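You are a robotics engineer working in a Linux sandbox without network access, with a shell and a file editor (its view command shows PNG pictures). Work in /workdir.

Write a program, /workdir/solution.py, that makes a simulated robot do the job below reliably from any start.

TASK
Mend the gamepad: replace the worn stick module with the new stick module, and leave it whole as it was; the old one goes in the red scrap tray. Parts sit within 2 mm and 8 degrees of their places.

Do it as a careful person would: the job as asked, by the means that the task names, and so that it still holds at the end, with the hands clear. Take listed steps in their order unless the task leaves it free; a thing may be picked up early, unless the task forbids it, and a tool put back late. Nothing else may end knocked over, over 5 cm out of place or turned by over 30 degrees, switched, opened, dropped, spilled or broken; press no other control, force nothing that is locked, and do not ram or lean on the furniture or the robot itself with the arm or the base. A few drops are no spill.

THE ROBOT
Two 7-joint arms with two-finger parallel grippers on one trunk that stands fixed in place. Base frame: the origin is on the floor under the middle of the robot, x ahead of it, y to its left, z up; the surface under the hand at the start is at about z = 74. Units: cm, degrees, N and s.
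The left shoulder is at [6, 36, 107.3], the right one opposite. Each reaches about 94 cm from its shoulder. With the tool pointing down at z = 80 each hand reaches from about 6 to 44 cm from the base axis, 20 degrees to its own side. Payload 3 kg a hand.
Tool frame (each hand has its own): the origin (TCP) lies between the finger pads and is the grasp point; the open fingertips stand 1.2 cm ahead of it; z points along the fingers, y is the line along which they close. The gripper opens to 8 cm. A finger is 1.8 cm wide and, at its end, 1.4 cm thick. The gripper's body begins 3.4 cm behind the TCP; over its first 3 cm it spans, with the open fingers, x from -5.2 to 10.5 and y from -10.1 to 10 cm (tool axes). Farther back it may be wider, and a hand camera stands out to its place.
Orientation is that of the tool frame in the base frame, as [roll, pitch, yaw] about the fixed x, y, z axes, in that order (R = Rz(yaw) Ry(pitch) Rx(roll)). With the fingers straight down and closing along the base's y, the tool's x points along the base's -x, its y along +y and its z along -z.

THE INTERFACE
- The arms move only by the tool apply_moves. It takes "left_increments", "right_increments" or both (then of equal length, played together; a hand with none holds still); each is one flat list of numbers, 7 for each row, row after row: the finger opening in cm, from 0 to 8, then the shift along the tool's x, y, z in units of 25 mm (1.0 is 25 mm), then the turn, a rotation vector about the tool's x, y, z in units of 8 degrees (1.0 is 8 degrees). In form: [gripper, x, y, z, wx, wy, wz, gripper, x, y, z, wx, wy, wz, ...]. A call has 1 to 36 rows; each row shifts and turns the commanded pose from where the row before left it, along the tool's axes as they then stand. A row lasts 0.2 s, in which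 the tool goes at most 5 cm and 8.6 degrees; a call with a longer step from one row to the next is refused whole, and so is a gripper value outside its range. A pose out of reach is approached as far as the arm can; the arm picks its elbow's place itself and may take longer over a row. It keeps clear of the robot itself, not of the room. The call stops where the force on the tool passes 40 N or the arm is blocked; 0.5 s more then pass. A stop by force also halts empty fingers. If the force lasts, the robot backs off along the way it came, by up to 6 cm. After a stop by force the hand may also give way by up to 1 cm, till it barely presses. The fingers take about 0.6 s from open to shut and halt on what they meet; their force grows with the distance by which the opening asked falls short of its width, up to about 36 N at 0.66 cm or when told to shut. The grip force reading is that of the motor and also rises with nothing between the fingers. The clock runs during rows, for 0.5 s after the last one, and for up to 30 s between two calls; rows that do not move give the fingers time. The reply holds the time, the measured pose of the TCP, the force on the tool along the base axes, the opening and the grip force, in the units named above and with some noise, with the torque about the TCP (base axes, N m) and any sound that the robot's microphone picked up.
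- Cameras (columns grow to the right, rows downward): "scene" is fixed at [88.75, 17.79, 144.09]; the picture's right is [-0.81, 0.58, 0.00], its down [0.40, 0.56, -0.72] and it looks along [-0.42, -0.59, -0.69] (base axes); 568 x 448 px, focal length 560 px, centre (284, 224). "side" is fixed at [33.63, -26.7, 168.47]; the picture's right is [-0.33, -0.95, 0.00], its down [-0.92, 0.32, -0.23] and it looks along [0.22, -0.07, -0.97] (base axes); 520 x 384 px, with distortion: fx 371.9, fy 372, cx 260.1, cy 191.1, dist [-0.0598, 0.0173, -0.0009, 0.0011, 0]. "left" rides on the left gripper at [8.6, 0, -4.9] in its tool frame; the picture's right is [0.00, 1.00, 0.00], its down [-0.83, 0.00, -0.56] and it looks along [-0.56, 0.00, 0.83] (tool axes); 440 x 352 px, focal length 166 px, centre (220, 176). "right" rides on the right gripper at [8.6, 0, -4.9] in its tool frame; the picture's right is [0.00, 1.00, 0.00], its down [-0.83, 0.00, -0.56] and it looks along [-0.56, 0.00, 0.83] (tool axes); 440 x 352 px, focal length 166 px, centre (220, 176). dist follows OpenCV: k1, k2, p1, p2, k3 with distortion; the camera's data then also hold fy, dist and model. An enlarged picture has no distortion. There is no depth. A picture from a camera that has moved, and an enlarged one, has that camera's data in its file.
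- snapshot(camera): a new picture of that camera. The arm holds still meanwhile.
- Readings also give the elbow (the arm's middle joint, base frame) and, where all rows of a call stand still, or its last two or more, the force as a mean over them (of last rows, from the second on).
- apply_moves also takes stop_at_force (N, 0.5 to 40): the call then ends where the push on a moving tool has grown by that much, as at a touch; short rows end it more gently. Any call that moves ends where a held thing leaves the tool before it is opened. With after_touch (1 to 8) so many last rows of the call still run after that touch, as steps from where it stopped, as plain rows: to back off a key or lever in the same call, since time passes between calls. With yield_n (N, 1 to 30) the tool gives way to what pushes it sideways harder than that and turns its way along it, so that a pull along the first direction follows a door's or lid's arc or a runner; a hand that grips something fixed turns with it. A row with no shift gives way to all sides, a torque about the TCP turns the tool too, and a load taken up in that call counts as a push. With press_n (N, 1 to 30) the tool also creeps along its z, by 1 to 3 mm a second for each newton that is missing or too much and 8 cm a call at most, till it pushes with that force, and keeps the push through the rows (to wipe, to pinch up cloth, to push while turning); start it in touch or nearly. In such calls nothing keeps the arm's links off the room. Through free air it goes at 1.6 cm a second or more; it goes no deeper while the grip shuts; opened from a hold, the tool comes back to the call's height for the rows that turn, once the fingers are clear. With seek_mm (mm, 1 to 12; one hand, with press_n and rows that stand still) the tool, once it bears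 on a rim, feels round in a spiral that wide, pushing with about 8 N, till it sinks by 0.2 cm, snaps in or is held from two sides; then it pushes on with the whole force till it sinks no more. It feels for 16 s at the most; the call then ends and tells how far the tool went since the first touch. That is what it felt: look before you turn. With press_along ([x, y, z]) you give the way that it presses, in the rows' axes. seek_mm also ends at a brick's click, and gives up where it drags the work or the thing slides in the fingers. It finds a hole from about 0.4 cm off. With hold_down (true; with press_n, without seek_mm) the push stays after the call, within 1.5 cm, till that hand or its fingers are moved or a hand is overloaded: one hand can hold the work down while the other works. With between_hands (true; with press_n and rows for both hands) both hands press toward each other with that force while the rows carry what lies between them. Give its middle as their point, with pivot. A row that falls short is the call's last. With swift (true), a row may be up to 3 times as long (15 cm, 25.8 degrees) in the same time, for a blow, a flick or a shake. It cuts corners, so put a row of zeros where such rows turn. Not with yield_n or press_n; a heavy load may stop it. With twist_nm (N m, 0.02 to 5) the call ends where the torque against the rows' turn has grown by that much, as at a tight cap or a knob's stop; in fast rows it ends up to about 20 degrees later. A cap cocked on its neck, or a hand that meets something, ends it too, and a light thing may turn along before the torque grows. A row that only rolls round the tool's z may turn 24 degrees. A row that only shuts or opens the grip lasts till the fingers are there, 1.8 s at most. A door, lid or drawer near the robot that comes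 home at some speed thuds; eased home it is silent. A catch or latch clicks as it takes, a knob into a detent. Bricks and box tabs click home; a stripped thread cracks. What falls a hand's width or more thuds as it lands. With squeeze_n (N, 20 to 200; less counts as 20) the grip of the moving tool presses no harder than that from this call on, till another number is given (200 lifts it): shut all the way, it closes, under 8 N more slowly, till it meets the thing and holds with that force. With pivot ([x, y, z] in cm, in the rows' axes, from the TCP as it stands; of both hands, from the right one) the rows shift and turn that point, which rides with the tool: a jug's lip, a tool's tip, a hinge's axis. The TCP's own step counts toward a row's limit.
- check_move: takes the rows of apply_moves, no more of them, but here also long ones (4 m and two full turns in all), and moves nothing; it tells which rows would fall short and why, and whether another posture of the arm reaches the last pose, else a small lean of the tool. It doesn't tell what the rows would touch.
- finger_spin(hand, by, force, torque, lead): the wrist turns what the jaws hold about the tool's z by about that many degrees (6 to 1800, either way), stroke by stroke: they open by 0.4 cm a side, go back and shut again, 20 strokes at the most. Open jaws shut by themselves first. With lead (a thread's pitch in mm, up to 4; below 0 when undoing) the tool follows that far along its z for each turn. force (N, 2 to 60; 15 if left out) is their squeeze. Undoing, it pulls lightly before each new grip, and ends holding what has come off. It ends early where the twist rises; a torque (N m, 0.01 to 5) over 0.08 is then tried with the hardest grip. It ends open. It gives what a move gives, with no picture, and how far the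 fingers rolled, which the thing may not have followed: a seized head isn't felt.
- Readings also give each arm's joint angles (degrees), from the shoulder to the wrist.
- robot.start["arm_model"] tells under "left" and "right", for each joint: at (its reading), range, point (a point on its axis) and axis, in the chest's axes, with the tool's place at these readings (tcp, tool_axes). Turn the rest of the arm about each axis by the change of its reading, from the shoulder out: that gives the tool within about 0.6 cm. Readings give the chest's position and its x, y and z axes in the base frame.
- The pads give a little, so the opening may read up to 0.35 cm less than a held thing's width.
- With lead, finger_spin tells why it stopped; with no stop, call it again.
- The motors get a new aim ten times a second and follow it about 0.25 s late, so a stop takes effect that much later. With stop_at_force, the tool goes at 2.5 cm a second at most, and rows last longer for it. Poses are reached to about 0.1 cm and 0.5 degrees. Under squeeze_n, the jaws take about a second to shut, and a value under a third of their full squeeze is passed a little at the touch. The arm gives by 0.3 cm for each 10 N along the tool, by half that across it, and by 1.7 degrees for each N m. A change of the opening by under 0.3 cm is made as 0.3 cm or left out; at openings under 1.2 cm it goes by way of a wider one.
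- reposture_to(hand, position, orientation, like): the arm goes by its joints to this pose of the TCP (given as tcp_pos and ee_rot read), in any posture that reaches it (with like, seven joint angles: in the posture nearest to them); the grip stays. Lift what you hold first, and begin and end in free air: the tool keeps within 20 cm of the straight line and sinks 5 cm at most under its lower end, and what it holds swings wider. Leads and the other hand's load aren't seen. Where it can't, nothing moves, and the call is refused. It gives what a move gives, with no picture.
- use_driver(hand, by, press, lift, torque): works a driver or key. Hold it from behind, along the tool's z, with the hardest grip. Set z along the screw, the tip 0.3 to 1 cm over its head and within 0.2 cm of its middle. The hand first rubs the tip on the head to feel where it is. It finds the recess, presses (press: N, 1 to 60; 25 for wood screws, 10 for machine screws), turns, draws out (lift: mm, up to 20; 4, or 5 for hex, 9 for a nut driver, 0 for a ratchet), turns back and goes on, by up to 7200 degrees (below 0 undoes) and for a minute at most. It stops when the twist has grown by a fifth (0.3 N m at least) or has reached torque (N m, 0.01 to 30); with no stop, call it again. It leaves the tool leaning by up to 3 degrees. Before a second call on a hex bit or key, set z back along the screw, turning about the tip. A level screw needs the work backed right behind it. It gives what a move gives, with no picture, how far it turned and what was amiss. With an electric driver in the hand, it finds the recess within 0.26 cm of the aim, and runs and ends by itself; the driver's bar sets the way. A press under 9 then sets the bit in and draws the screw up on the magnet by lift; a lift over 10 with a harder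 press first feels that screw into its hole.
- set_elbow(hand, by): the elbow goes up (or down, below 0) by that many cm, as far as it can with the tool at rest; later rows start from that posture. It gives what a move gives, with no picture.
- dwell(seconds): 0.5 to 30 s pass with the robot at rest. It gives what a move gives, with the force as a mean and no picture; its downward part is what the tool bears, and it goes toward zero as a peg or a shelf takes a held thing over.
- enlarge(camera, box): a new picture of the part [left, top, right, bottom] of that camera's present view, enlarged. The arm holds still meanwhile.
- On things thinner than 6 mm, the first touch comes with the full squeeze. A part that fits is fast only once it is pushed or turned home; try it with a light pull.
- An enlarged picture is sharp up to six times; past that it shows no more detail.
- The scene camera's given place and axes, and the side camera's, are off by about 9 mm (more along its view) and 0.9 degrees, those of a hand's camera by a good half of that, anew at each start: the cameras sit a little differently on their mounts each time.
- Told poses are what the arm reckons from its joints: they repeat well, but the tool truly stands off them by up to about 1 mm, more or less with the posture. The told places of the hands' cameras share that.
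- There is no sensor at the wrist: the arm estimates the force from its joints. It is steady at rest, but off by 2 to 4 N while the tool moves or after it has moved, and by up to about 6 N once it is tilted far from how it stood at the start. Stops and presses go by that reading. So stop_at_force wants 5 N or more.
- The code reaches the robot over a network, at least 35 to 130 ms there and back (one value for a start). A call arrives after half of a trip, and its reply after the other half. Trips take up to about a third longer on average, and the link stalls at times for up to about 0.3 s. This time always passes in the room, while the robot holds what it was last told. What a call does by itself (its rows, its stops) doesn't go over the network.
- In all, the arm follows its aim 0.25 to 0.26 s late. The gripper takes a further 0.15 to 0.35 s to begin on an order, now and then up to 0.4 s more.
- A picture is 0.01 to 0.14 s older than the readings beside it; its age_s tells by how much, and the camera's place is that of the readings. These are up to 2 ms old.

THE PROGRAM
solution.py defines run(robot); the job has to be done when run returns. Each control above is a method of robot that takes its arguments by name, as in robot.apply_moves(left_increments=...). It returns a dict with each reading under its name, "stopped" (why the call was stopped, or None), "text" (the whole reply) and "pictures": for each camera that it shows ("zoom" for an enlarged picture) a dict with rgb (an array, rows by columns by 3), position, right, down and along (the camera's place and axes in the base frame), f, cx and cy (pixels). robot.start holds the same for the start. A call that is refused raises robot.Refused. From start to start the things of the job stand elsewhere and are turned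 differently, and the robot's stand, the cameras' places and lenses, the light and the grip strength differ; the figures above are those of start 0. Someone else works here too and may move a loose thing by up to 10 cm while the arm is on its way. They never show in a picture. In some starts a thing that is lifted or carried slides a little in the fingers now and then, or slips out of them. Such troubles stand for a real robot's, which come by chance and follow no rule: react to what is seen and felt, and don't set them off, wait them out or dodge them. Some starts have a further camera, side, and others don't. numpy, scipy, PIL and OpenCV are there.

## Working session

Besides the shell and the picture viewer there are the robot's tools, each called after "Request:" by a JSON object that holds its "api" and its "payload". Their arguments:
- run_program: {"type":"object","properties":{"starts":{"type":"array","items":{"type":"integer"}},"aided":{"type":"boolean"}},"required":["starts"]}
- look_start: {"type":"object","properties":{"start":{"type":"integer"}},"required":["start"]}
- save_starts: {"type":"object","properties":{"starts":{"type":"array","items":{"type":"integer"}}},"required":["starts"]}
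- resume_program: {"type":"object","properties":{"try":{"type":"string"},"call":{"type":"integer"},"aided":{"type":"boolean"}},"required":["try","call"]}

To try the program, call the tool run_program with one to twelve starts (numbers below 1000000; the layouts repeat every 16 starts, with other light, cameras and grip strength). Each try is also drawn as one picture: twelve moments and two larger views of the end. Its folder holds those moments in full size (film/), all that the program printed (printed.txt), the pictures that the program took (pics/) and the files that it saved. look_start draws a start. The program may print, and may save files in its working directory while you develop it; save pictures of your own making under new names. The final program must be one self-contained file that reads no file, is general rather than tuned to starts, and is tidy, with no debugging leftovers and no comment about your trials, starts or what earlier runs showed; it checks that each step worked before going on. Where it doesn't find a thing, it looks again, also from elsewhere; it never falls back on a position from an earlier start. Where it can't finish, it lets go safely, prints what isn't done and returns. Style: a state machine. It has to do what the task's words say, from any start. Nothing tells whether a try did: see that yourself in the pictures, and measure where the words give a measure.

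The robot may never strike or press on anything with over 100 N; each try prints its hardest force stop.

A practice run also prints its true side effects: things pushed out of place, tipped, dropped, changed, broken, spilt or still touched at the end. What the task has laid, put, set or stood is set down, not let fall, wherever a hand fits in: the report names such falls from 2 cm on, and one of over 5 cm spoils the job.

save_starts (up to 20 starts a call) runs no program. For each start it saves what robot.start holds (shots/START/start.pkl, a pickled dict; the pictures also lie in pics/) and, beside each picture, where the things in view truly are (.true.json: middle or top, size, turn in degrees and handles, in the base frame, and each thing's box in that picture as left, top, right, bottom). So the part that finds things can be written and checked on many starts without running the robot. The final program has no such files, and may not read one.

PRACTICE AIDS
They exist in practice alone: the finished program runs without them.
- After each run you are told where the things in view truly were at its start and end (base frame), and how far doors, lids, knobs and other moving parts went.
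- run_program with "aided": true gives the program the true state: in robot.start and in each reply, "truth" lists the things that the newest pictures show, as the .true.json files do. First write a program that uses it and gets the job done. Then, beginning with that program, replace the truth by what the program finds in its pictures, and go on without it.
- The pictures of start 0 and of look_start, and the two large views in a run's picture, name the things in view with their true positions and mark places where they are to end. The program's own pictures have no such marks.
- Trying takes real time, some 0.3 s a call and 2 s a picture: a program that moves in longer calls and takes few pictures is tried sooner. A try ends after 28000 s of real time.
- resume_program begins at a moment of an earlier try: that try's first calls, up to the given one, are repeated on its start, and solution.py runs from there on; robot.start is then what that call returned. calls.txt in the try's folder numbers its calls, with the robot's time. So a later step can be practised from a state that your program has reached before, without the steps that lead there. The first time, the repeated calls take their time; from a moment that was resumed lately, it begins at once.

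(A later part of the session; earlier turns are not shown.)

```bash
cd /workdir && wc -l dev/src/*.py && cat dev/src/1_models.py dev/src/2_vision.py
```

```text
  271 dev/src/1_models.py
  234 dev/src/2_vision.py
   70 dev/src/3_room.py
  138 dev/src/4_hands.py
  268 dev/src/5_bench.py
  374 dev/src/6_job.py
 1355 total
"""Mend the gamepad: swap its worn stick module for the new one.

The right hand does the work and looks through its own camera; the left hand holds the pad down
while a part is pulled. Every thing is a set of rounded prisms that is first found by its colours
and then fitted to the edges in a close picture. A state machine (class Job) takes the caps, the
disc, the faceplate and the worn module off, fits the new module and puts the rest back on.

Units are cm, degrees and N. Poses are 4 x 4 matrices with z up. A hand's pose has its origin at
the TCP, its y along the line on which the fingers close and its camera on the -x side.
"""
import copy
import itertools
import re

import cv2
import numpy as np
from scipy import ndimage
from scipy.spatial.transform import Rotation
from scipy.stats import theilslopes


class Trouble(Exception):
    """A step did not turn out as it should."""


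# ------------------------------------------------------------------------------------------ poses

def pose(x=0.0, y=0.0, z=0.0, yaw=0.0, lean=0.0):
    """The pose at a point, turned by yaw; a lean above 0 tips its underside toward its x."""
    matrix = np.eye(4)
    matrix[:3, :3] = Rotation.from_euler("ZY", [yaw, -lean], degrees=True).as_matrix()
    matrix[:3, 3] = x, y, z
    return matrix


def twist(step):
    """The pose made of a shift and a rotation vector."""
    matrix = pose(*step[:3])
    matrix[:3, :3] = Rotation.from_rotvec(step[3:], degrees=True).as_matrix()
    return matrix


def turn_between(start, end):
    """The rotation vector from one pose to another, in the first one's axes."""
    return Rotation.from_matrix(start[:3, :3].T @ end[:3, :3]).as_rotvec(degrees=True)


def apart(first, second):
    return float(np.linalg.norm(first[:3, 3] - second[:3, 3]))


def raised(matrix, by):
    return pose(z=by) @ matrix


def apply(matrix, points):
    return np.asarray(points) @ matrix[:3, :3].T + matrix[:3, 3]


def yaw_of(matrix):
    return float(np.degrees(np.arctan2(-matrix[0, 1], matrix[1, 1])))


def wrapped(angle, middle=0.0):
    return (angle - middle + 180.0) % 360.0 - 180.0 + middle


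def ramp(value, low, high):
    return np.clip((value - low) / (high - low), 0.0, 1.0)


inverse = np.linalg.inv


# ----------------------------------------------------------------------------------------- shapes

class Solid:
    """An upright prism with rounded corners. Only a sharp one is exact enough to be fitted."""

    def __init__(self, colour, half, radius, low, high, at=(0, 0, 0), bevel=0.0, sharp=True):
        self.colour, self.half, self.radius = colour, np.array(half, float), radius
        self.low, self.high, self.sharp = low, high, sharp
        self.frame = pose(at[0], at[1], 0.0, at[2])
        self.owner = None
        angles = (np.arange(32) + 0.5) * np.pi / 16
        spokes = np.c_[np.cos(angles), np.sin(angles)]
        rings = [np.c_[np.sign(spokes) * (self.half - radius) + spokes * max(radius - inset, 0.0),
                       np.full(32, z)]
                 for z, inset in ((low, 0.0), (high - bevel, 0.0), (high, bevel))]
        self.points = apply(self.frame, np.vstack(rings))

    def placed(self, matrix, owner=None, sunk=-np.inf):
        """A copy at a pose, less what is hidden in a socket of that depth."""
        other = copy.copy(self)
        other.points = apply(matrix, np.maximum(self.points, [-np.inf, -np.inf, sunk]))
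        other.frame, other.owner = matrix @ self.frame, owner
        return other

    def distance(self, points):
        local = apply(inverse(self.frame), points)
        beyond = np.maximum(np.abs(local[:, :2]) - self.half + self.radius, 0.0)
        sideways = np.hypot(*beyond.T) - self.radius
        upward = np.maximum(local[:, 2] - self.high, self.low - local[:, 2])
        outside = np.hypot(np.maximum(sideways, 0.0), np.maximum(upward, 0.0))
        return outside + np.minimum(np.maximum(sideways, upward), 0.0)


def cylinder(colour, radius, low, high, at=(0, 0), **options):
    return Solid(colour, (radius, radius), radius, low, high, (*at, 0), **options)


def block(xs, ys, zs):
    """A piece of a hand, given by its extent along each axis."""
    half = np.ptp(xs) / 2, np.ptp(ys) / 2
    return Solid("hand", half, 0.0, *zs, (np.mean(xs), np.mean(ys), 0), sharp=False)


STICKS = ((1.9, -0.9), (-1.9, -0.9))
POST = (-4.8, 0.6)
BUTTONS = ((5.75, 0.6), (4.8, 1.55), (3.85, 0.6), (4.8, -0.35))

SHELL = [Solid("dark", (7.45, 3.26), 1.29, 0.1, 2.2, bevel=0.18),
         Solid("green", (3.41, 0.71), 0.01, 2.2, 2.21, (0, 1.5, 0)),
         cylinder("grey", 0.3, 2.2, 3.8, POST, sharp=False),
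         *[Solid("dark", (1.75, 3.0), 1.3, 0.0, 2.3, (5.75 * side, -5.2, 14 * side), sharp=False)
           for side in (1, -1)],
         *[Solid("grey", (1.7, 0.45), 0.1, 0.8, 2.0, (4.55 * side, 3.6, 0), sharp=False)
           for side in (1, -1)]]
PLATE = [Solid("light", (6.8, 2.7), 1.0, 0.0, 1.0, bevel=0.07),
         *[cylinder("button", 0.43, 1.0, 1.245, at, bevel=0.05) for at in BUTTONS]]
DISC = [cylinder("grey", 1.2, 0.0, 0.88, bevel=0.05)]
CAP = [cylinder("teal", 1.04, 0.0, 0.08), cylinder("teal", 0.5, 0.0, 1.0),
       cylinder("teal", 0.94, 0.9, 1.7, bevel=0.1)]
HOLDER = [Solid("pink", (2.5, 2.5), 0.31, 0.0, 1.0, bevel=0.05)]
TRAY = [Solid("red", (4.24, 3.75), 0.81, 0.0, 2.0, bevel=0.08)]


def module(colour):
    return [Solid(colour, (1.01, 1.01), 0.08, 0.0, 1.4, bevel=0.06),
            Solid("in " + colour, (0.75, 0.75), 0.01, 1.4, 1.41),
            cylinder("stick", 0.55, 1.4, 1.8, bevel=0.2, sharp=False),
            cylinder("stick", 0.3, 1.4, 2.8, sharp=False)]


def hand_solids(width):
    solids = [block((-2.3, 2.3), (-10.2, 10.2), (3.45, 11.0)),
              block((2.3, 5.2), (-1.7, 1.7), (4.5, 8.4)),
              block((-11.2, -2.3), (-1.5, 1.5), (4.5, 8.2)),
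              block((-4.5, 4.5), (-4.5, 4.5), (11.0, 28.0)),
              block((-3.0, 3.0), (-9.3, 9.3), (12.0, 16.0))]
    return solids + finger_solids(width)


def finger_solids(width):
    return [block((-depth, depth), (side * width / 2, side * (width / 2 + thickness)), zs)
            for side in (1, -1)
            for depth, thickness, zs in ((0.95, 1.45, (-1.2, 1.0)), (1.1, 2.7, (1.0, 3.45)))]


def underside(solids):
    """Points on the solids' lower faces and upper corners, for checks of clearance."""
    clouds = []
    for solid in solids:
        xs, ys = (np.linspace(-half, half, int(half * 1.6) + 2) for half in solid.half)
        face = np.array(list(itertools.product(xs, ys, [solid.low])))
        corners = np.array(list(itertools.product(xs[[0, -1]], ys[[0, -1]], [solid.high])))
        clouds.append(apply(solid.frame, np.vstack([face, corners])))
    return np.vstack(clouds)


class Grasp:
    """A hand's pose on a thing, and the width that the fingers close on."""

    def __init__(self, at, width):
        self.at, self.width = at, width
        self.opening = min(width + 1.7, 8.0)


class Thing:
    """A loose thing. It lies by itself, or sits at a seat of its host, or is held by a hand."""

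    def __init__(self, name, shape, symmetry, grasps=()):
        self.name, self.shape, self.symmetry, self.grasps = name, shape, symmetry, grasps
        self.host, self.seat, self.sunk = None, None, 0.0
        self.riders = []

    @property
    def pose(self):
        return self.seat if self.host is None else self.host.pose @ self.seat

    @property
    def carrier(self):
        """The thing that it sits on, or else itself."""
        return self.host if isinstance(self.host, Thing) else self

    def put(self, seat, host=None, sunk=0.0):
        if self.host is not None:
            self.host.riders.remove(self)
        self.host, self.seat, self.sunk = host, seat, sunk
        if host is not None:
            host.riders.append(self)

    def solids(self, matrix=None):
        """Its solids and those of its riders, where it is or at the given pose."""
        matrix = self.pose if matrix is None else matrix
        solids = [solid.placed(matrix, self, self.sunk) for solid in self.shape]
        for rider in self.riders:
            solids += rider.solids(matrix @ rider.seat)
        return solids


class Part(Thing):
    """A thing that snaps onto the pad. Its first grasp is the one that it is fitted with.

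    A tight part is pulled while the left hand holds the pad. The hands then only have room for
    each other with the grasp `pull` and with the left finger at `hold` on the pad's handle.
    """

    def __init__(self, name, shape, symmetry, grasps, home, entry, pull, hold, tight=True):
        super().__init__(name, shape, symmetry, grasps)
        self.home, self.entry = home, entry
        self.pull, self.hold, self.tight = pull, pose(*hold[:2], 3.6, hold[2]), tight
        self.fast = False

    @property
    def off_grasp(self):
        return self.pull if self.tight else self.grasps[0]

    def snap_onto(self, pad):
        self.put(self.home, pad, pad.shape[0].high - self.home[2, 3])
        self.fast = True


def make_grasp(height, width, turn=0, lean=0, along=0.0):
    return Grasp(pose(along, 0, height + 0.012 * lean, 180 + turn, lean), width)


def grasps_around(height, width, turns, leans=(0, 20), along=0.0):
    return [make_grasp(height, width, turn, lean, along) for lean in leans for turn in turns]


ANY_TURN = (0, 30, -30, 60, -60, 90, -90, 120, -120, 150, -150, 180)


def make_pad():
    handles = [Grasp(pose(6.05 * side, -5.6, 1.8, turn + 14 * side), 3.4)
               for turn in (90, -90) for side in (-1, 1)]
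    return Thing("gamepad", SHELL, 360, grasps_around(2.2, 6.45, (0, 180), (0,)) + handles)


def make_cap(name, stick):
    return Part(name, CAP, 0, grasps_around(1.8, 1.78, ANY_TURN), pose(*stick, 3.2), 1.0,
                make_grasp(1.8, 1.78, 12, 20), (-6.1, -6.1, 3.0), tight=False)


def make_disc():
    return Part("direction disc", DISC, 0, grasps_around(1.38, 2.3, ANY_TURN), pose(*POST, 3.2), 0.6,
                make_grasp(1.33, 2.3, 42, 21), (-6.1, -6.1, 33.0))


def make_plate():
    grasps = [grasp for along in (0.5, -3.0, 3.0)
              for grasp in grasps_around(1.4, 5.35, (0, 180), along=along)]
    return Part("faceplate", PLATE, 360, grasps, pose(z=2.2), 2.0,
                make_grasp(1.35, 5.35, 0, 20, 0.8), (-5.1, -5.1, 0.0))


def make_module(name, stick):
    grasps = grasps_around(2.15, 1.9, (0, 90, -90, 180)) + grasps_around(3.2, 0.55, ANY_TURN, (0,))
    return Part(name, module("green"), 90, grasps, pose(*stick, 1.4), 0.8,
                make_grasp(3.1, 0.55, 40, 20), (-5.5, -5.5, 29.0))


# ----------------------------------------------------------------------------------------- vision

# The right hand's camera in that hand's frame; its columns are right, down and along.
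CAMERA = np.array([[0.0, 0.827, 0.5622, -8.6],
                   [1.0, 0.0, 0.0, 0.0],
                   [0.0, 0.5622, -0.827, 4.76],
                   [0.0, 0.0, 0.0, 1.0]])

# Weights on log R, G, B whose sum falls at the outline of a solid of that colour.
CUES = {"teal": (-1, 1, 0), "light": (0, 0, 1), "dark": (0, -1, 0), "grey": (-1, 0, 0.5),
        "green": (-0.5, 1, -0.5), "brown": (1, -0.5, -0.5), "red": (1, -1, 0), "pink": (0, -1, 1),
        "button": (0, -1, 0), "in green": (0.5, -1, 0.5), "in brown": (-1, 0.5, 0.5)}

# Prior spreads of a fit: shift along x, y, z and turn about them.
ON_TABLE = (2.0, 2.0, 0.0, 0.0, 0.0, 10.0)
MOUNT_SPREAD = (0.5, 0.5, 1.0, 0.6, 0.6, 0.6)
EDGE_NOISE = 0.08


def log_colours(rgb):
    """Redness, blueness and brightness on a log scale."""
    red, green, blue = np.moveaxis(np.log(rgb + 6.0), -1, 0)
    return np.stack([red - green, blue - green, green], -1)


def colour_masks(relative):
    """How well each pixel fits each colour, from log colours relative to the table's wood."""
    red, blue, bright = np.moveaxis(relative, -1, 0)
    neutral = ramp(blue - red, 0.17, 0.33) * ramp(red, -0.7, -0.5) * ramp(red, 0.1, -0.02)
    return {"wood": (ramp(blue - red, 0.32, 0.18) * ramp(np.abs(red), 0.26, 0.16)
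                     * ramp(blue, 0.28, 0.18) * ramp(bright, -0.85, -0.6)),
            "dark": neutral * ramp(bright, -0.3, -0.55),
            "button": neutral * ramp(bright, -0.2, -0.45),
            "grey": neutral * ramp(bright, -0.05, -0.25),
            "light": neutral * ramp(bright, -0.5, -0.25),
            "teal": ramp(red, -0.4, -0.65) * ramp(blue, 0.0, 0.15),
            "green": ramp(red, -0.2, -0.45) * ramp(blue, 0.25, 0.1),
            "brown": ramp(red, 0.06, 0.16) * ramp(blue, 0.12, 0.0),
            "red": ramp(red, 0.3, 0.45) * ramp(blue, -0.05, 0.1),
            "pink": ramp(red, -0.08, 0.03) * ramp(red, 0.42, 0.3) * ramp(blue, 0.15, 0.28)}


def hull_of(pixels):
    return cv2.convexHull(pixels.astype(np.float32), returnPoints=False)[:, 0]


def outward(edges):
    return np.c_[edges[:, 1], -edges[:, 0]] / (np.linalg.norm(edges, axis=1)[:, None] + 1e-9)


def within(corners, pixels, margin):
    normals = outward(np.roll(corners, -1, 0) - corners)
    return (pixels @ normals.T - (corners * normals).sum(1) < margin).all(1)


class View:
    """A picture, the pose of the hand that took it and the solids that stood in its way."""

    def __init__(self, eye, picture, hand_pose, blockers):
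        self.eye, self.hand_pose, self.blockers = eye, hand_pose, blockers
        self.rgb = cv2.GaussianBlur(picture["rgb"].astype(np.float32), (0, 0), 0.8)
        self.size = np.array(self.rgb.shape[1::-1])
        self.focal = picture["f"]
        self.centre = np.array([picture["cx"], picture["cy"]]) - 0.5

    def in_camera(self, points, mount=None):
        mount = self.eye.mount if mount is None else mount
        return apply(inverse(self.hand_pose @ CAMERA @ twist(mount)), points)

    def project(self, points, mount=None):
        local = self.in_camera(points, mount)
        return self.centre + self.focal * local[..., :2] / np.maximum(local[..., 2:], 0.5)

    def silhouette(self, solids, margin):
        mask = np.zeros(self.rgb.shape[:2], np.uint8)
        for solid in solids:
            pixels = self.project(solid.points)
            cv2.fillConvexPoly(mask, np.round(pixels[hull_of(pixels)]).astype(np.int32), 1)
        return cv2.dilate(mask, np.ones((2 * margin + 1,) * 2, np.uint8)).astype(np.float32)

    def votes(self):
        """For each colour, 1 where the picture has it, -1 where not and 0 where it is blocked."""
        clear = 1.0 - self.silhouette(self.blockers, 4)
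        masks = colour_masks(log_colours(self.rgb) - self.eye.wood)
        return {colour: (2.0 * mask - 1.0) * clear for colour, mask in masks.items()}

    def from_above(self, image, xs, ys, z):
        """An image of this view, laid out on a level plane; rows follow x and columns y."""
        points = np.stack([*np.meshgrid(xs, ys, indexing="ij"), np.full((len(xs), len(ys)), z)], -1)
        pixels = self.project(points).astype(np.float32)
        return cv2.remap(image.astype(np.float32), pixels[..., 0], pixels[..., 1], cv2.INTER_LINEAR)

    def outline(self, solids, others=()):
        """Points on the solids' visible outlines, with their normals, cues and owners."""
        everything = [*solids, *others, *self.blockers]
        pixels = [self.project(solid.points) for solid in everything]
        hulls = [hull_of(projected) for projected in pixels]
        found = []
        for solid, projected, hull in zip(solids, pixels, hulls):
            if not solid.sharp:
                continue
            following = np.roll(hull, -1)
            edges = projected[following] - projected[hull]
            lengths = np.linalg.norm(edges, axis=1)
            ends = np.cumsum(lengths)
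            along = np.arange(0.0, ends[-1], max(4.0, ends[-1] / 150))
            side = np.searchsorted(ends, along, "right")
            rest = ((ends[side] - along) / lengths[side])[:, None]
            points = solid.points[hull[side]] * rest + solid.points[following[side]] * (1 - rest)
            spots = self.project(points)
            keep = ((spots > 6) & (spots < self.size - 7)).all(1)
            for other, its_pixels, its_hull in zip(everything, pixels, hulls):
                alike = other.colour == solid.colour
                taller = other.points[:, 2].max() > solid.points[:, 2].min() + 0.1
                if other is not solid and (alike or taller):
                    keep &= ~within(its_pixels[its_hull], spots, 0 if alike else 3)
            found.append((points[keep], outward(edges)[side][keep],
                          np.tile(CUES[solid.colour], (keep.sum(), 1)),
                          np.full(keep.sum(), solid.owner)))
        return [np.concatenate(column) for column in zip(*found)]

    def edges(self, spots, normals, cues, reach):
        """How far along each normal the matching edge lies, and how clearly it shows."""
        step = max(0.5, reach / 12)
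        flank = int(np.ceil(2.5 / step))
        count = int(reach / step) + 1 + flank
        offsets = np.arange(-count, count + 1) * step
        probes = (spots[:, None] + normals[:, None] * offsets[:, None]).astype(np.float32)
        colours = cv2.remap(self.rgb, probes[..., 0], probes[..., 1], cv2.INTER_LINEAR,
                            borderMode=cv2.BORDER_REPLICATE)
        level = (np.log(colours + 6.0) * cues[:, None]).sum(2)
        fall = ramp(level[:, :-2 * flank] - level[:, 2 * flank:], 0.0, 0.3)
        slope = np.linalg.norm(np.gradient(colours, axis=1), axis=2)[:, flank:-flank]
        offsets = offsets[flank:-flank]
        best = np.argmax(slope * fall * np.exp(-0.5 * (offsets / reach) ** 2), 1)
        rows, peak = np.arange(len(best)), np.clip(best, 1, len(offsets) - 2)
        before, at, after = (slope[rows, peak + k] for k in (-1, 0, 1))
        part = np.clip(0.5 * (before - after) / np.minimum(before - 2 * at + after, -1e-3), -1, 1)
        return offsets[peak] + part * step, fall[rows, best] * (best == peak)


class Eye:
    """Finds and measures things; learns the wood's colour and how the camera sits on its mount."""

    def __init__(self):
        self.mount = np.zeros(6)
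        self.wood = None

    def learn_wood(self, views, table):
        xs, ys = np.arange(44.0, 66.0), np.arange(-50.0, -5.0)
        patches = [view.from_above(view.rgb, xs, ys, table) for view in views]
        self.wood = np.median(log_colours(np.array(patches)).reshape(-1, 3), 0)

    def search(self, thing, views, xs, ys, base, ground="wood"):
        """Matches the thing's colours, as seen from above, over a grid: scores and best yaws."""
        cell = xs[1] - xs[0]
        solids = sorted(thing.solids(pose()), key=lambda solid: solid.points[:, 2].max())
        votes = [view.votes() for view in views]
        heights = {solid.colour: solid.points[:, 2].max() for solid in solids}
        colours = [colour for colour in heights if colour in votes[0]]
        maps = {}
        for colour in (*colours, ground):
            plans = [view.from_above(vote[colour], xs, ys, base + heights.get(colour, 0.0))
                     for view, vote in zip(views, votes)]
            maps[colour] = np.sum(plans, 0) / np.maximum(np.count_nonzero(plans, 0), 1)
        radius = int((max(np.hypot(*solid.points[:, :2].T).max() for solid in solids) + 2) / cell)
        yaws = np.arange(0.0, max(thing.symmetry, 1), 6.0)
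        scores = []
        for yaw in yaws:
            paint = np.zeros((2 * radius + 1,) * 2, np.uint8)
            for solid in solids:
                if solid.colour in colours:
                    top = apply(pose(yaw=yaw), solid.points[-32:])[:, 1::-1] / cell + radius
                    cv2.fillConvexPoly(paint, np.round(top * 8).astype(np.int32),
                                       colours.index(solid.colour) + 1, shift=3)
            gap = ndimage.distance_transform_edt(paint == 0) * cell
            layers = {colour: paint == k + 1 for k, colour in enumerate(colours)}
            layers[ground] = (gap > 0.6) & (gap < 1.8)
            weights = {colour: np.sqrt(layer.sum()) for colour, layer in layers.items()}
            total = sum(cv2.filter2D(maps[colour], -1, layer / weights[colour],
                                     borderType=cv2.BORDER_CONSTANT)
                        for colour, layer in layers.items() if layer.any())
            scores.append(total / sum(weights.values()))
        return np.max(scores, 0), yaws[np.argmax(scores, 0)]

    def fit(self, thing, views, spread=ON_TABLE, axes=None, reach=0.7, others=(), calibrate=False):
        """The thing's pose that fits the edges best, and the share of each part's outline seen."""
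        start = thing.pose
        axes = start if axes is None else axes
        spreads = np.r_[spread, np.array(MOUNT_SPREAD) * calibrate]
        spreads[5] *= thing.symmetry > 0
        free = np.flatnonzero(spreads)
        state = np.r_[np.zeros(6), self.mount]

        def placement(values):
            return axes @ twist(values[:6]) @ inverse(axes) @ start

        for reach in np.geomspace(reach, 0.09, 7):
            here = placement(state)
            sightings = []
            for view in views:
                points, normals, cues, owners = view.outline(thing.solids(here), others)
                if len(points):
                    scale = view.focal / view.in_camera(points)[:, 2]
                    spots = view.project(points)
                    shift, clear = view.edges(spots, normals, cues, max(2.5, reach * scale.mean()))
                    sightings.append((view, apply(inverse(here), points), normals / scale[:, None],
                                      spots + normals * shift[:, None], clear, owners))
            if not sightings:
                return start, {"all": 0.0}

            def misses(values):
                there = placement(values)
                return np.concatenate([
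                    ((view.project(apply(there, local), values[6:]) - aims) * ways).sum(1)
                    for view, local, ways, aims, _, _ in sightings])

            clear, owners = (np.concatenate([seen[k] for seen in sightings]) for k in (4, 5))
            miss = misses(state)
            slopes = np.array([(misses(state + 0.01 * np.eye(12)[k]) - miss) / 0.01 for k in free])
            prior, step = spreads[free] ** -2.0, np.zeros(len(free))
            for _ in range(8):
                outlying = (miss + step @ slopes) / max(0.02, reach / 4)
                weighted = slopes * clear ** 2 / (1 + outlying ** 2) / EDGE_NOISE ** 2
                step = -np.linalg.solve(weighted @ slopes.T + np.diag(prior),
                                        weighted @ miss + prior * state[free])
            state[free] += step
            self.mount = state[6:].copy()
        agrees = (clear > 0.4) & (np.abs(misses(state)) < 0.07)
        support = {owner: agrees[owners == owner].mean() for owner in set(owners)
                   if (owners == owner).sum() > 12}
        return placement(state), {**support, "all": agrees.sum() / max(len(agrees), 40)}
```

```bash
cd /workdir && cat dev/src/3_room.py dev/src/4_hands.py
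```

```text
# ------------------------------------------------------------------------------------------- room

CELL = 0.5
GRID_X = np.arange(15.0, 105.0, CELL)
GRID_Y = np.arange(-80.0, 30.0, CELL)
LEVELS = np.arange(0.0, 28.0, CELL)
LEAFLET_LEAN = np.tan(np.radians(26.0))


class Room:
    """The fixed surroundings. A ray that reaches the table's wood runs through free space."""

    def __init__(self, views, things, table):
        self.table = table
        solids = [solid for thing in things for solid in thing.solids()]
        masks = [self.open_pixels(view, solids) for view in views]

        def seen(z):
            return np.array([view.from_above(mask, GRID_X, GRID_Y, table + z)
                             for view, mask in zip(views, masks)])

        self.edge = self.near_edge(views[0])
        profile = seen(0.0)[:, (GRID_X > self.edge + 3.0) & (GRID_X < self.edge + 35.0)].mean((0, 1))
        rise = ndimage.gaussian_filter1d(profile, 2.0, order=1)
        self.wall = GRID_Y[np.argmax(rise * (GRID_Y < -40.0))]

        free = np.logical_or.accumulate([seen(z).max(0) > 0.5 for z in LEVELS])
        height = ndimage.grey_closing(CELL * (~free).sum(0), size=3)
        height[GRID_X < self.edge + 1.0] = 0.0
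        height = np.minimum(height, self.leaflet(height))
        height[:, GRID_Y <= self.wall] = np.inf
        self.height = height
        self.space = ndimage.distance_transform_edt(LEVELS >= height[..., None], CELL) - CELL / 2
        bare = (height == 0.0) & (GRID_X > self.edge + 1.0)[:, None]
        self.bare = ndimage.distance_transform_edt(bare, CELL)

    @staticmethod
    def open_pixels(view, solids):
        """The broad patches of a picture that show wood or one of the loose things on it."""
        mask = (view.votes()["wood"] > 0.2) | (view.silhouette(solids, 3) > 0)
        patches, _ = ndimage.label(ndimage.binary_opening(mask, iterations=1))
        broad = np.bincount(patches.ravel())[patches] > 300
        return (patches > 0) & broad & (view.silhouette(view.blockers, 4) == 0)

    def near_edge(self, view):
        """The table's edge toward the robot: the farthest step in colour that runs right across."""
        xs = np.arange(GRID_X[0], 55.0, 0.25)
        plan = np.log(view.from_above(view.rgb, xs, np.arange(-52.0, -5.0, 0.5), self.table) + 6.0)
        steps = np.percentile(np.abs(plan[3:] - plan[:-3]).sum(2), 35, axis=1)
        return xs[np.flatnonzero(steps >= min(0.42, steps.max()))[-1]]

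    def leaflet(self, height):
        """A bound on the height beyond the foot of the leaflet, which leans back from it."""
        span = (GRID_Y > self.wall + 8.0) & (GRID_Y < self.wall + 42.0)
        tall = (height > 3.0) & (GRID_X > self.edge + 30.0)[:, None]
        slope, foot = theilslopes(GRID_X[np.argmax(tall[:, span], 0)], GRID_Y[span])[:2]
        beyond = GRID_X[:, None] - (foot - CELL + slope * GRID_Y)
        return np.where((beyond > 0.0) & (GRID_Y < self.wall + 49.0), beyond / LEAFLET_LEAN, np.inf)

    def clearance(self, points):
        index = (points - [GRID_X[0], GRID_Y[0], self.table]) / CELL
        found = ndimage.map_coordinates(self.space, index.T, order=1, mode="nearest")
        return np.where(points[:, 2] > self.table + LEVELS[-1] + 2.0, points[:, 1] - self.wall, found)

    def bare_around(self, points):
        """How far the bare table top reaches around each point."""
        index = (points[:, :2] - [GRID_X[0], GRID_Y[0]]) / CELL
        return ndimage.map_coordinates(self.bare, index.T, order=1)


# ------------------------------------------------------------------------------------------ hands

TO_TOOL = np.array([-1.0, 1.0, -1.0])
FINGERTIP = 1.2
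GUARD = 7.0
SQUEEZE = 36.0


class Link:
    """Calls the robot, and keeps its newest readings and the last pop or snap that it heard."""

    def __init__(self, robot):
        self.robot, self.readings, self.sound = robot, dict(robot.start), None

    def call(self, control, **arguments):
        try:
            reply = getattr(self.robot, control)(**arguments)
        except self.robot.Refused as refusal:
            raise Trouble(f"{control} was refused: {refusal}") from None
        self.readings.update(reply)
        for line in reply["text"].split("\n"):
            if line.startswith("heard"):
                self.sound = [self.sound, *re.findall("pop|snap", line)][-1]
        return reply


class Hand:
    def __init__(self, link, side, middle_yaw):
        self.link, self.side, self.middle_yaw = link, side, middle_yaw
        self.shoulder = np.array([6.0, 36.0 if side == "left" else -36.0, 107.3])
        self.opening = min(self.width, 8.0)
        self.riders = []

    def reading(self, name):
        return self.link.readings[f"{self.side}_{name}"]

    @property
    def pose(self):
        matrix = pose(*self.reading("tcp_pos"))
        turn = Rotation.from_euler("xyz", self.reading("ee_rot"), degrees=True)
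        matrix[:3, :3] = turn.as_matrix() * TO_TOOL
        return matrix

    @property
    def width(self):
        return self.reading("width")

    @property
    def load(self):
        return self.riders[0] if self.riders else None

    def solids(self):
        return [solid.placed(self.pose) for solid in hand_solids(self.width)]

    def cloud(self):
        """Points of the hand and of its load, in the hand's frame."""
        load = self.load.solids(self.load.seat) if self.load else []
        return underside(hand_solids(self.width) + load)

    def yaw(self, matrix):
        """A pose's yaw within the one full turn that this hand keeps to."""
        return wrapped(yaw_of(matrix), self.middle_yaw)

    def reaches(self, matrix, spare=0.0):
        ahead, aside, up = apply(matrix, [0.0, 0.0, 20.7]) - self.shoulder
        stretch = np.hypot(np.hypot(ahead, aside) - 8.8, up)
        roll = self.yaw(matrix) - np.degrees(np.arctan2(aside, ahead))
        return 24.0 + spare < stretch < 69.5 - spare and -100.0 < roll < 185.0

    def path(self, start, end, step, turn=7.5):
        """Evenly spaced poses from start to end."""
        ends = np.array([[*matrix[:3, 3], self.yaw(matrix),
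                          *turn_between(pose(yaw=yaw_of(matrix)), matrix)] for matrix in (start, end)])
        change = ends[1] - ends[0]
        turning = abs(change[3]) + np.linalg.norm(change[4:])
        count = int(max(apart(start, end) / step, turning / turn)) + 1
        return [pose(*at[:4]) @ twist([0, 0, 0, *at[4:]]) for at in np.linspace(*ends, count + 1)]

    def rows(self, poses):
        return [[self.opening, *(apply(inverse(start), end[:3, 3]) * TO_TOOL / 2.5),
                 *(turn_between(start, end) * TO_TOOL / 8.0)] for start, end in zip(poses, poses[1:])]

    def play(self, rows, **options):
        """Runs the rows; returns why they were stopped, if they were."""
        for first in range(0, len(rows), 36):
            numbers = [float(number) for row in rows[first:first + 36] for number in row]
            reply = self.link.call("apply_moves", **{f"{self.side}_increments": numbers}, **options)
            if reply["stopped"]:
                return reply["stopped"]
        return None

    def stay(self, count, **options):
        return self.play([[self.opening, 0, 0, 0, 0, 0, 0]] * count, **options)

    def slide(self, goal, step, **options):
        return self.play(self.rows(self.path(self.pose, goal, step)), **options)

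    def move(self, goal, step=3.5, **options):
        """A straight move that has to arrive."""
        for _ in range(3):
            stopped = self.slide(goal, step, **options)
            if stopped:
                raise Trouble(f"the {self.side} hand was stopped: {stopped}")
            if apart(self.pose, goal) < 0.3 and np.linalg.norm(turn_between(self.pose, goal)) < 1.5:
                return
        raise Trouble(f"the {self.side} hand fell short")

    def straighten(self):
        """Swings the elbow back over the arm's line; left to itself it drifts toward the wall."""
        joints = np.array(self.reading("joint angles"))
        if abs(joints[2]) > 8.0:
            joints[[0, 2]] += 1.2 * joints[2] * np.array([np.cos(np.radians(joints[1])), -1.0])
            self.link.call("reposture_to", hand=self.side, position=self.reading("tcp_pos"),
                           orientation=self.reading("ee_rot"), like=joints.tolist())

    def settle(self, goal):
        """Corrects the pose until the readings agree closely with the goal."""
        for _ in range(5):
            miss = np.linalg.norm((self.pose - goal)[:2, 3])
            if miss < 0.025 and np.linalg.norm(turn_between(self.pose, goal)) < 0.25:
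                return
            self.play(self.rows([self.pose, raised(goal, 0.35), goal]))

    def touch(self, goal, step=0.12):
        """Creeps toward the goal; tells whether something stopped it."""
        return bool(self.slide(goal, step, stop_at_force=GUARD))

    def press(self, force, count, **options):
        """Pushes straight down."""
        down = -self.pose[2, :3] * TO_TOOL
        return self.stay(count, press_n=force, press_along=down.tolist(), **options)

    def set_opening(self, opening):
        if abs(opening - self.opening) > 0.05:
            self.opening = opening
            self.stay(7, squeeze_n=SQUEEZE)
```

```bash
cd /workdir && cat dev/src/5_bench.py
```

```text
# ------------------------------------------------------------------------------------------ bench

HOVER = 3.5
HIGH = 34.0
PICTURE = np.array([440.0, 352.0])
IN_HAND = (0.1, 0.05, 0.005, 0.5, 1.5, 1.0)
SLID = (0.5, 0.05, 0.5, 1.0, 8.0, 1.0)


def camera_at(x, y, z, yaw, lean):
    """The pose of the hand that puts its camera at this point."""
    return pose(x, y, z, yaw, lean) @ pose(*-CAMERA[:3, 3])


class Bench:
    """What is known of the table and the things on it, and the skills that work on them."""

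    def __init__(self, robot):
        self.link = Link(robot)
        self.left, self.right = Hand(self.link, "left", -20.0), Hand(self.link, "right", 45.0)
        self.eye, self.room, self.table = Eye(), None, 74.0
        self.things, self.grasp = [], None
        self.lens = robot.start["pictures"]["right"]

    def lying(self, besides=()):
        """The things that lie on the table by themselves."""
        return [thing for thing in self.things
                if thing.host is None and thing.seat is not None and thing not in besides]

    # Looking

    def view(self, picture):
        solids = self.right.solids()
        return View(self.eye, picture, self.right.pose, solids[:1] + solids[-4:])

    def wide_view(self):
        return self.view(self.link.call("snapshot", camera="right")["pictures"]["right"])

    def close_view(self, solids, margin):
        """An enlarged picture of the solids and a margin around them."""
        points = np.vstack([solid.points for solid in solids])
        whole = self.view(self.lens)
        pixels = whole.project(points)
        border = margin * whole.focal / whole.in_camera(points.mean(0))[2]
        low, high = np.clip([pixels.min(0) - border, pixels.max(0) + border], 0.0, PICTURE)
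        size = PICTURE * np.clip(((high - low) / PICTURE).max(), 1 / 6, 0.99)
        corner = np.clip((low + high - size) / 2, 0.0, PICTURE - size)
        box = [*corner.tolist(), *(corner + size).tolist()]
        return self.view(self.link.call("enlarge", camera="right", box=box)["pictures"]["zoom"])

    def in_the_way(self, thing):
        others = self.lying([thing]) + [load for load in self.right.riders if load is not thing]
        return [solid for other in others for solid in other.solids()]

    def measure(self, thing, view, reach=0.7):
        """Fits the thing to the view and, if it shows there, keeps its pose."""
        found, support = self.eye.fit(thing, [view], reach=reach, others=self.in_the_way(thing))
        if support["all"] > 0.55:
            thing.put(found)
            return support
        return {}

    def search_near(self, thing, view, radius):
        """Matches the thing's colours around its last place, then fits it."""
        before = thing.pose
        extent = max(np.hypot(*solid.points[:, :2].T).max() for solid in thing.solids(pose()))
        cell = 0.2 if extent > 3.0 else 0.1
        span = np.arange(-radius - extent - 2.0, radius + extent + 2.0, cell)
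        xs, ys = before[0, 3] + span, before[1, 3] + span
        scores, yaws = self.eye.search(thing, [view], xs, ys, self.table)
        scores[np.hypot(span[:, None], span) > radius] = -1.0
        self.propose(thing, scores, yaws, xs, ys)
        support = self.measure(thing, view)
        if not support:
            thing.put(before)
        return support

    def propose(self, thing, scores, yaws, xs, ys):
        """Puts the thing at the best score, turned as little as its symmetry allows."""
        row, column = np.unravel_index(np.argmax(scores), scores.shape)
        yaw = -90.0 if thing.seat is None else yaw_of(thing.pose)
        if thing.symmetry:
            yaw += (yaws[row, column] - yaw + thing.symmetry / 2) % thing.symmetry - thing.symmetry / 2
        thing.put(pose(xs[row], ys[column], self.table, yaw))

    def look(self, thing):
        """Measures a thing that lies near the hand; gives the view and the support of its parts."""
        view = self.close_view(thing.solids(), 1.2)
        support = self.measure(thing, view) or self.search_near(thing, view, 2.5)
        for rise in (0.0, 8.0):
            if not support:
                self.right.move(raised(self.right.pose, rise), 2.0)
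                if self.find(thing, self.wide_view(), trusting=False):
                    raise Trouble(f"the {thing.name} has been moved")
        if not support:
            raise Trouble(f"the {thing.name} is not where it was")
        return view, support

    def find(self, thing, view, trusting=True):
        """Looks for the thing all over a wide view, and checks what it finds by enlarging it."""
        xs, ys = np.arange(self.room.edge - 3.0, 96.0, 1 / 3), np.arange(self.room.wall, 15.0, 1 / 3)
        scores, yaws = self.eye.search(thing, [view], xs, ys, self.table)
        before = thing.pose
        distance = np.hypot(xs[:, None] - before[0, 3], ys - before[1, 3])
        in_place, nearby = (scores[distance < limit].max(initial=0.0) for limit in (0.7, 3.0))
        if trusting and in_place > max(0.3, nearby - 0.03):
            return True
        for other in self.lying([thing]):
            if other.shape is thing.shape:
                scores[np.hypot(xs[:, None] - other.pose[0, 3], ys - other.pose[1, 3]) < 1.5] = -1.0
        scores -= 0.005 * distance
        for _ in range(3):
            self.propose(thing, scores, yaws, xs, ys)
            x, y = thing.pose[:2, 3]
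            if self.search_near(thing, self.close_view(thing.solids(), 2.0), 2.0):
                return True
            thing.put(before)
            scores[np.hypot(xs[:, None] - x, ys - y) < 3.0] = -1.0
        return False

    def look_over(self):
        """Looks from above, and from other sides if need be, until every thing is accounted for."""
        missing = self.lying()
        x, y, z = self.room.edge + 26.0, self.room.wall + 30.0, self.table + 42.0
        for vantage in ((x, y + 5.0, z, 90, -25), (x + 6.0, y, z, 0, -25), (x - 4.0, y + 12.0, z, 30, -20)):
            self.right.set_opening(8.0)
            self.travel(self.right, camera_at(*vantage))
            view = self.wide_view()
            missing = [thing for thing in missing if not self.find(thing, view)]
            if not missing:
                return
        raise Trouble(f"the {missing[0].name} is nowhere to be seen")

    def holds(self):
        return abs(self.right.width - self.grasp.width) < 0.35

    def check_load(self):
        """Measures how the load sits in the fingers; tells whether that is how it was taken."""
        hand, load = self.right, self.right.load
        if not self.holds():
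            raise Trouble(f"the {load.name} is no longer in the fingers")
        view, others, taken = self.close_view(load.solids(), 0.9), self.in_the_way(load), load.seat
        best, support = self.eye.fit(load, [view], IN_HAND, hand.pose, 0.25, others)
        share = support["all"]
        if share < 0.85:
            for ahead, down in ((0.0, 0.0), (0.0, 0.5), (-0.5, 0.2), (0.5, 0.2)):
                load.put(pose(ahead, 0.0, -down) @ taken, hand)
                found, support = self.eye.fit(load, [view], SLID, hand.pose, 0.4, others)
                if support["all"] > max(share + 0.08, 0.6):
                    best, share = found, support["all"]
        load.put(inverse(hand.pose) @ best if share > 0.5 else taken, hand)
        tilt = np.linalg.norm(turn_between(taken, load.seat))
        return share > 0.5 and apart(taken, load.seat) < 0.25 and tilt < 3.0

    # Moving

    def clearance(self, cloud, poses, besides=()):
        """How near the cloud comes, at these poses, to the room and to the loose things."""
        points = np.vstack([apply(matrix, cloud) for matrix in poses])
        low = points[points[:, 2] < self.table + 8.0]
        gaps = [solid.distance(low).min(initial=9.0)
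                for thing in self.lying(besides) for solid in thing.solids()]
        return np.array([self.room.clearance(points).min(), min(gaps, default=9.0)])

    def travel(self, hand, goal):
        """Goes up as far as the way demands, across, and down to the goal."""
        start, cloud = hand.pose, hand.cloud()
        wanted = np.array([1.5, 0.6 if hand.load else 1.0])
        lower, upper = sorted([start[2, 3], goal[2, 3]])
        routes = []
        for lift in (0.0, 0.5, 1.0, 2.0, 3.0, 4.5, 7.0, 12.0, 20.0, 30.0):
            top = min(min(upper, lower + 9.0) + lift, self.table + HIGH)
            first, last = (raised(end, max(0.0, top - end[2, 3])) for end in (start, goal))
            wanted[0] = min(1.5, self.clearance(cloud, [first, last])[0] - 0.2)
            middle = np.array([self.room.edge + 22.0, self.room.wall + 27.0, top])
            for stops in ((), (last[:3, 3],), (first[:3, 3],), (middle,)):
                turns = [np.c_[matrix[:, :3], [*stop, 1.0]] for stop in stops for matrix in (first, last)]
                corners = [first, *turns, last]
                poses = [matrix for leg in zip(corners, corners[1:]) for matrix in hand.path(*leg, 1.0, 5.0)]
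                spare = (self.clearance(cloud, poses) - wanted).min()
                routes.append((spare, corners))
                if spare >= 0.0:
                    break
            if spare >= 0.0:
                break
        spare, corners = max(routes, key=lambda route: route[0])
        options = {} if spare >= 0.0 else {"stop_at_force": GUARD}
        for corner in [*corners, goal]:
            if apart(hand.pose, corner) > 0.25 or np.linalg.norm(turn_between(hand.pose, corner)) > 1.0:
                hand.move(corner, 2.0 if hand.load else 3.5, **options)
                if corner[2, 3] > self.table + 11.0 and not hand.load:
                    hand.straighten()

    def spare_room(self, thing, grasp, place):
        """The clearance that is left over when the right hand has the thing, at that place."""
        at = place @ grasp.at
        if not self.right.reaches(at):
            return -9.0
        cloud = underside(hand_solids(grasp.opening))
        return (self.clearance(cloud, [at, raised(at, HOVER)], [thing.carrier]) - [1.0, 0.4]).min()

    def best_grasp(self, thing, places):
        """The first grasp with room to spare at all the places, or else the roomiest one."""
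        spares = []
        for grasp in thing.grasps:
            spares.append(min(self.spare_room(thing, grasp, place) for place in places))
            if spares[-1] > 0.0:
                break
        if max(spares) < -1.0:
            raise Trouble(f"the hand has no room at the {thing.name}")
        return thing.grasps[int(np.argmax(spares))]

    def spots(self, thing, near, yaws, margin, gap):
        """Places on bare wood for the thing, a gap away from the others; the nearest come first."""
        outline = np.vstack([solid.points[:32:2] for solid in thing.shape if solid.low < 1.0])
        span = np.arange(-45.0, 45.1, 1.5)
        grid = np.array(list(itertools.product(near[0, 3] + span, near[1, 3] + span, [self.table + 0.5])))
        grid = grid[self.room.bare_around(grid) > margin]
        others = [solid.placed(other.pose) for other in self.lying([thing])
                  for solid in other.shape if solid.low < 1.0]
        found = []
        for yaw in yaws:
            points = (grid[:, None] + apply(pose(yaw=yaw), outline) * [1, 1, 0]).reshape(-1, 3)
            spare = self.room.bare_around(points) - margin
            for solid in others:
                spare = np.minimum(spare, solid.distance(points) - gap)
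            found += [pose(x, y, self.table, yaw)
                      for x, y, _ in grid[spare.reshape(-1, len(outline)).min(1) > 0.0]]
        return sorted(found, key=lambda spot: apart(spot, near) + 0.08 * abs(turn_between(near, spot)[2]))

    # Handling

    def approach(self, thing, grasp):
        """Brings the open hand over the thing and measures it from there."""
        self.right.set_opening(grasp.opening)
        self.travel(self.right, raised(thing.pose @ grasp.at, HOVER))
        return self.look(thing.carrier)

    def grip(self, thing, grasp):
        hand, at = self.right, thing.pose @ grasp.at
        hand.move(raised(at, HOVER - 0.7), 1.0)
        hand.settle(raised(at, HOVER - 0.7))
        hand.move(at, 0.4, stop_at_force=GUARD)
        self.grasp = grasp
        hand.set_opening(0.0)
        if not self.holds():
            raise Trouble(f"the fingers did not close on the {thing.name}")

    def take(self, thing):
        thing.put(inverse(self.right.pose) @ thing.pose, self.right)

    def let_go(self):
        hand = self.right
        hand.set_opening(self.grasp.opening - 0.3)
        hand.move(raised(hand.pose, HOVER), 1.0)

    def set_down(self, place):
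        """Carries the load to the place, lowers it until it stands and lets go."""
        hand, load = self.right, self.right.load
        at = place @ inverse(load.seat)
        self.travel(hand, raised(at, max(0.8, hand.pose[2, 3] - at[2, 3])))
        hand.move(raised(at, 0.7), 0.4, stop_at_force=GUARD)
        hand.touch(raised(at, -0.1))
        rest = load.pose
        load.put(pose(*rest[:2, 3], place[2, 3], yaw_of(rest)))
        self.let_go()
```

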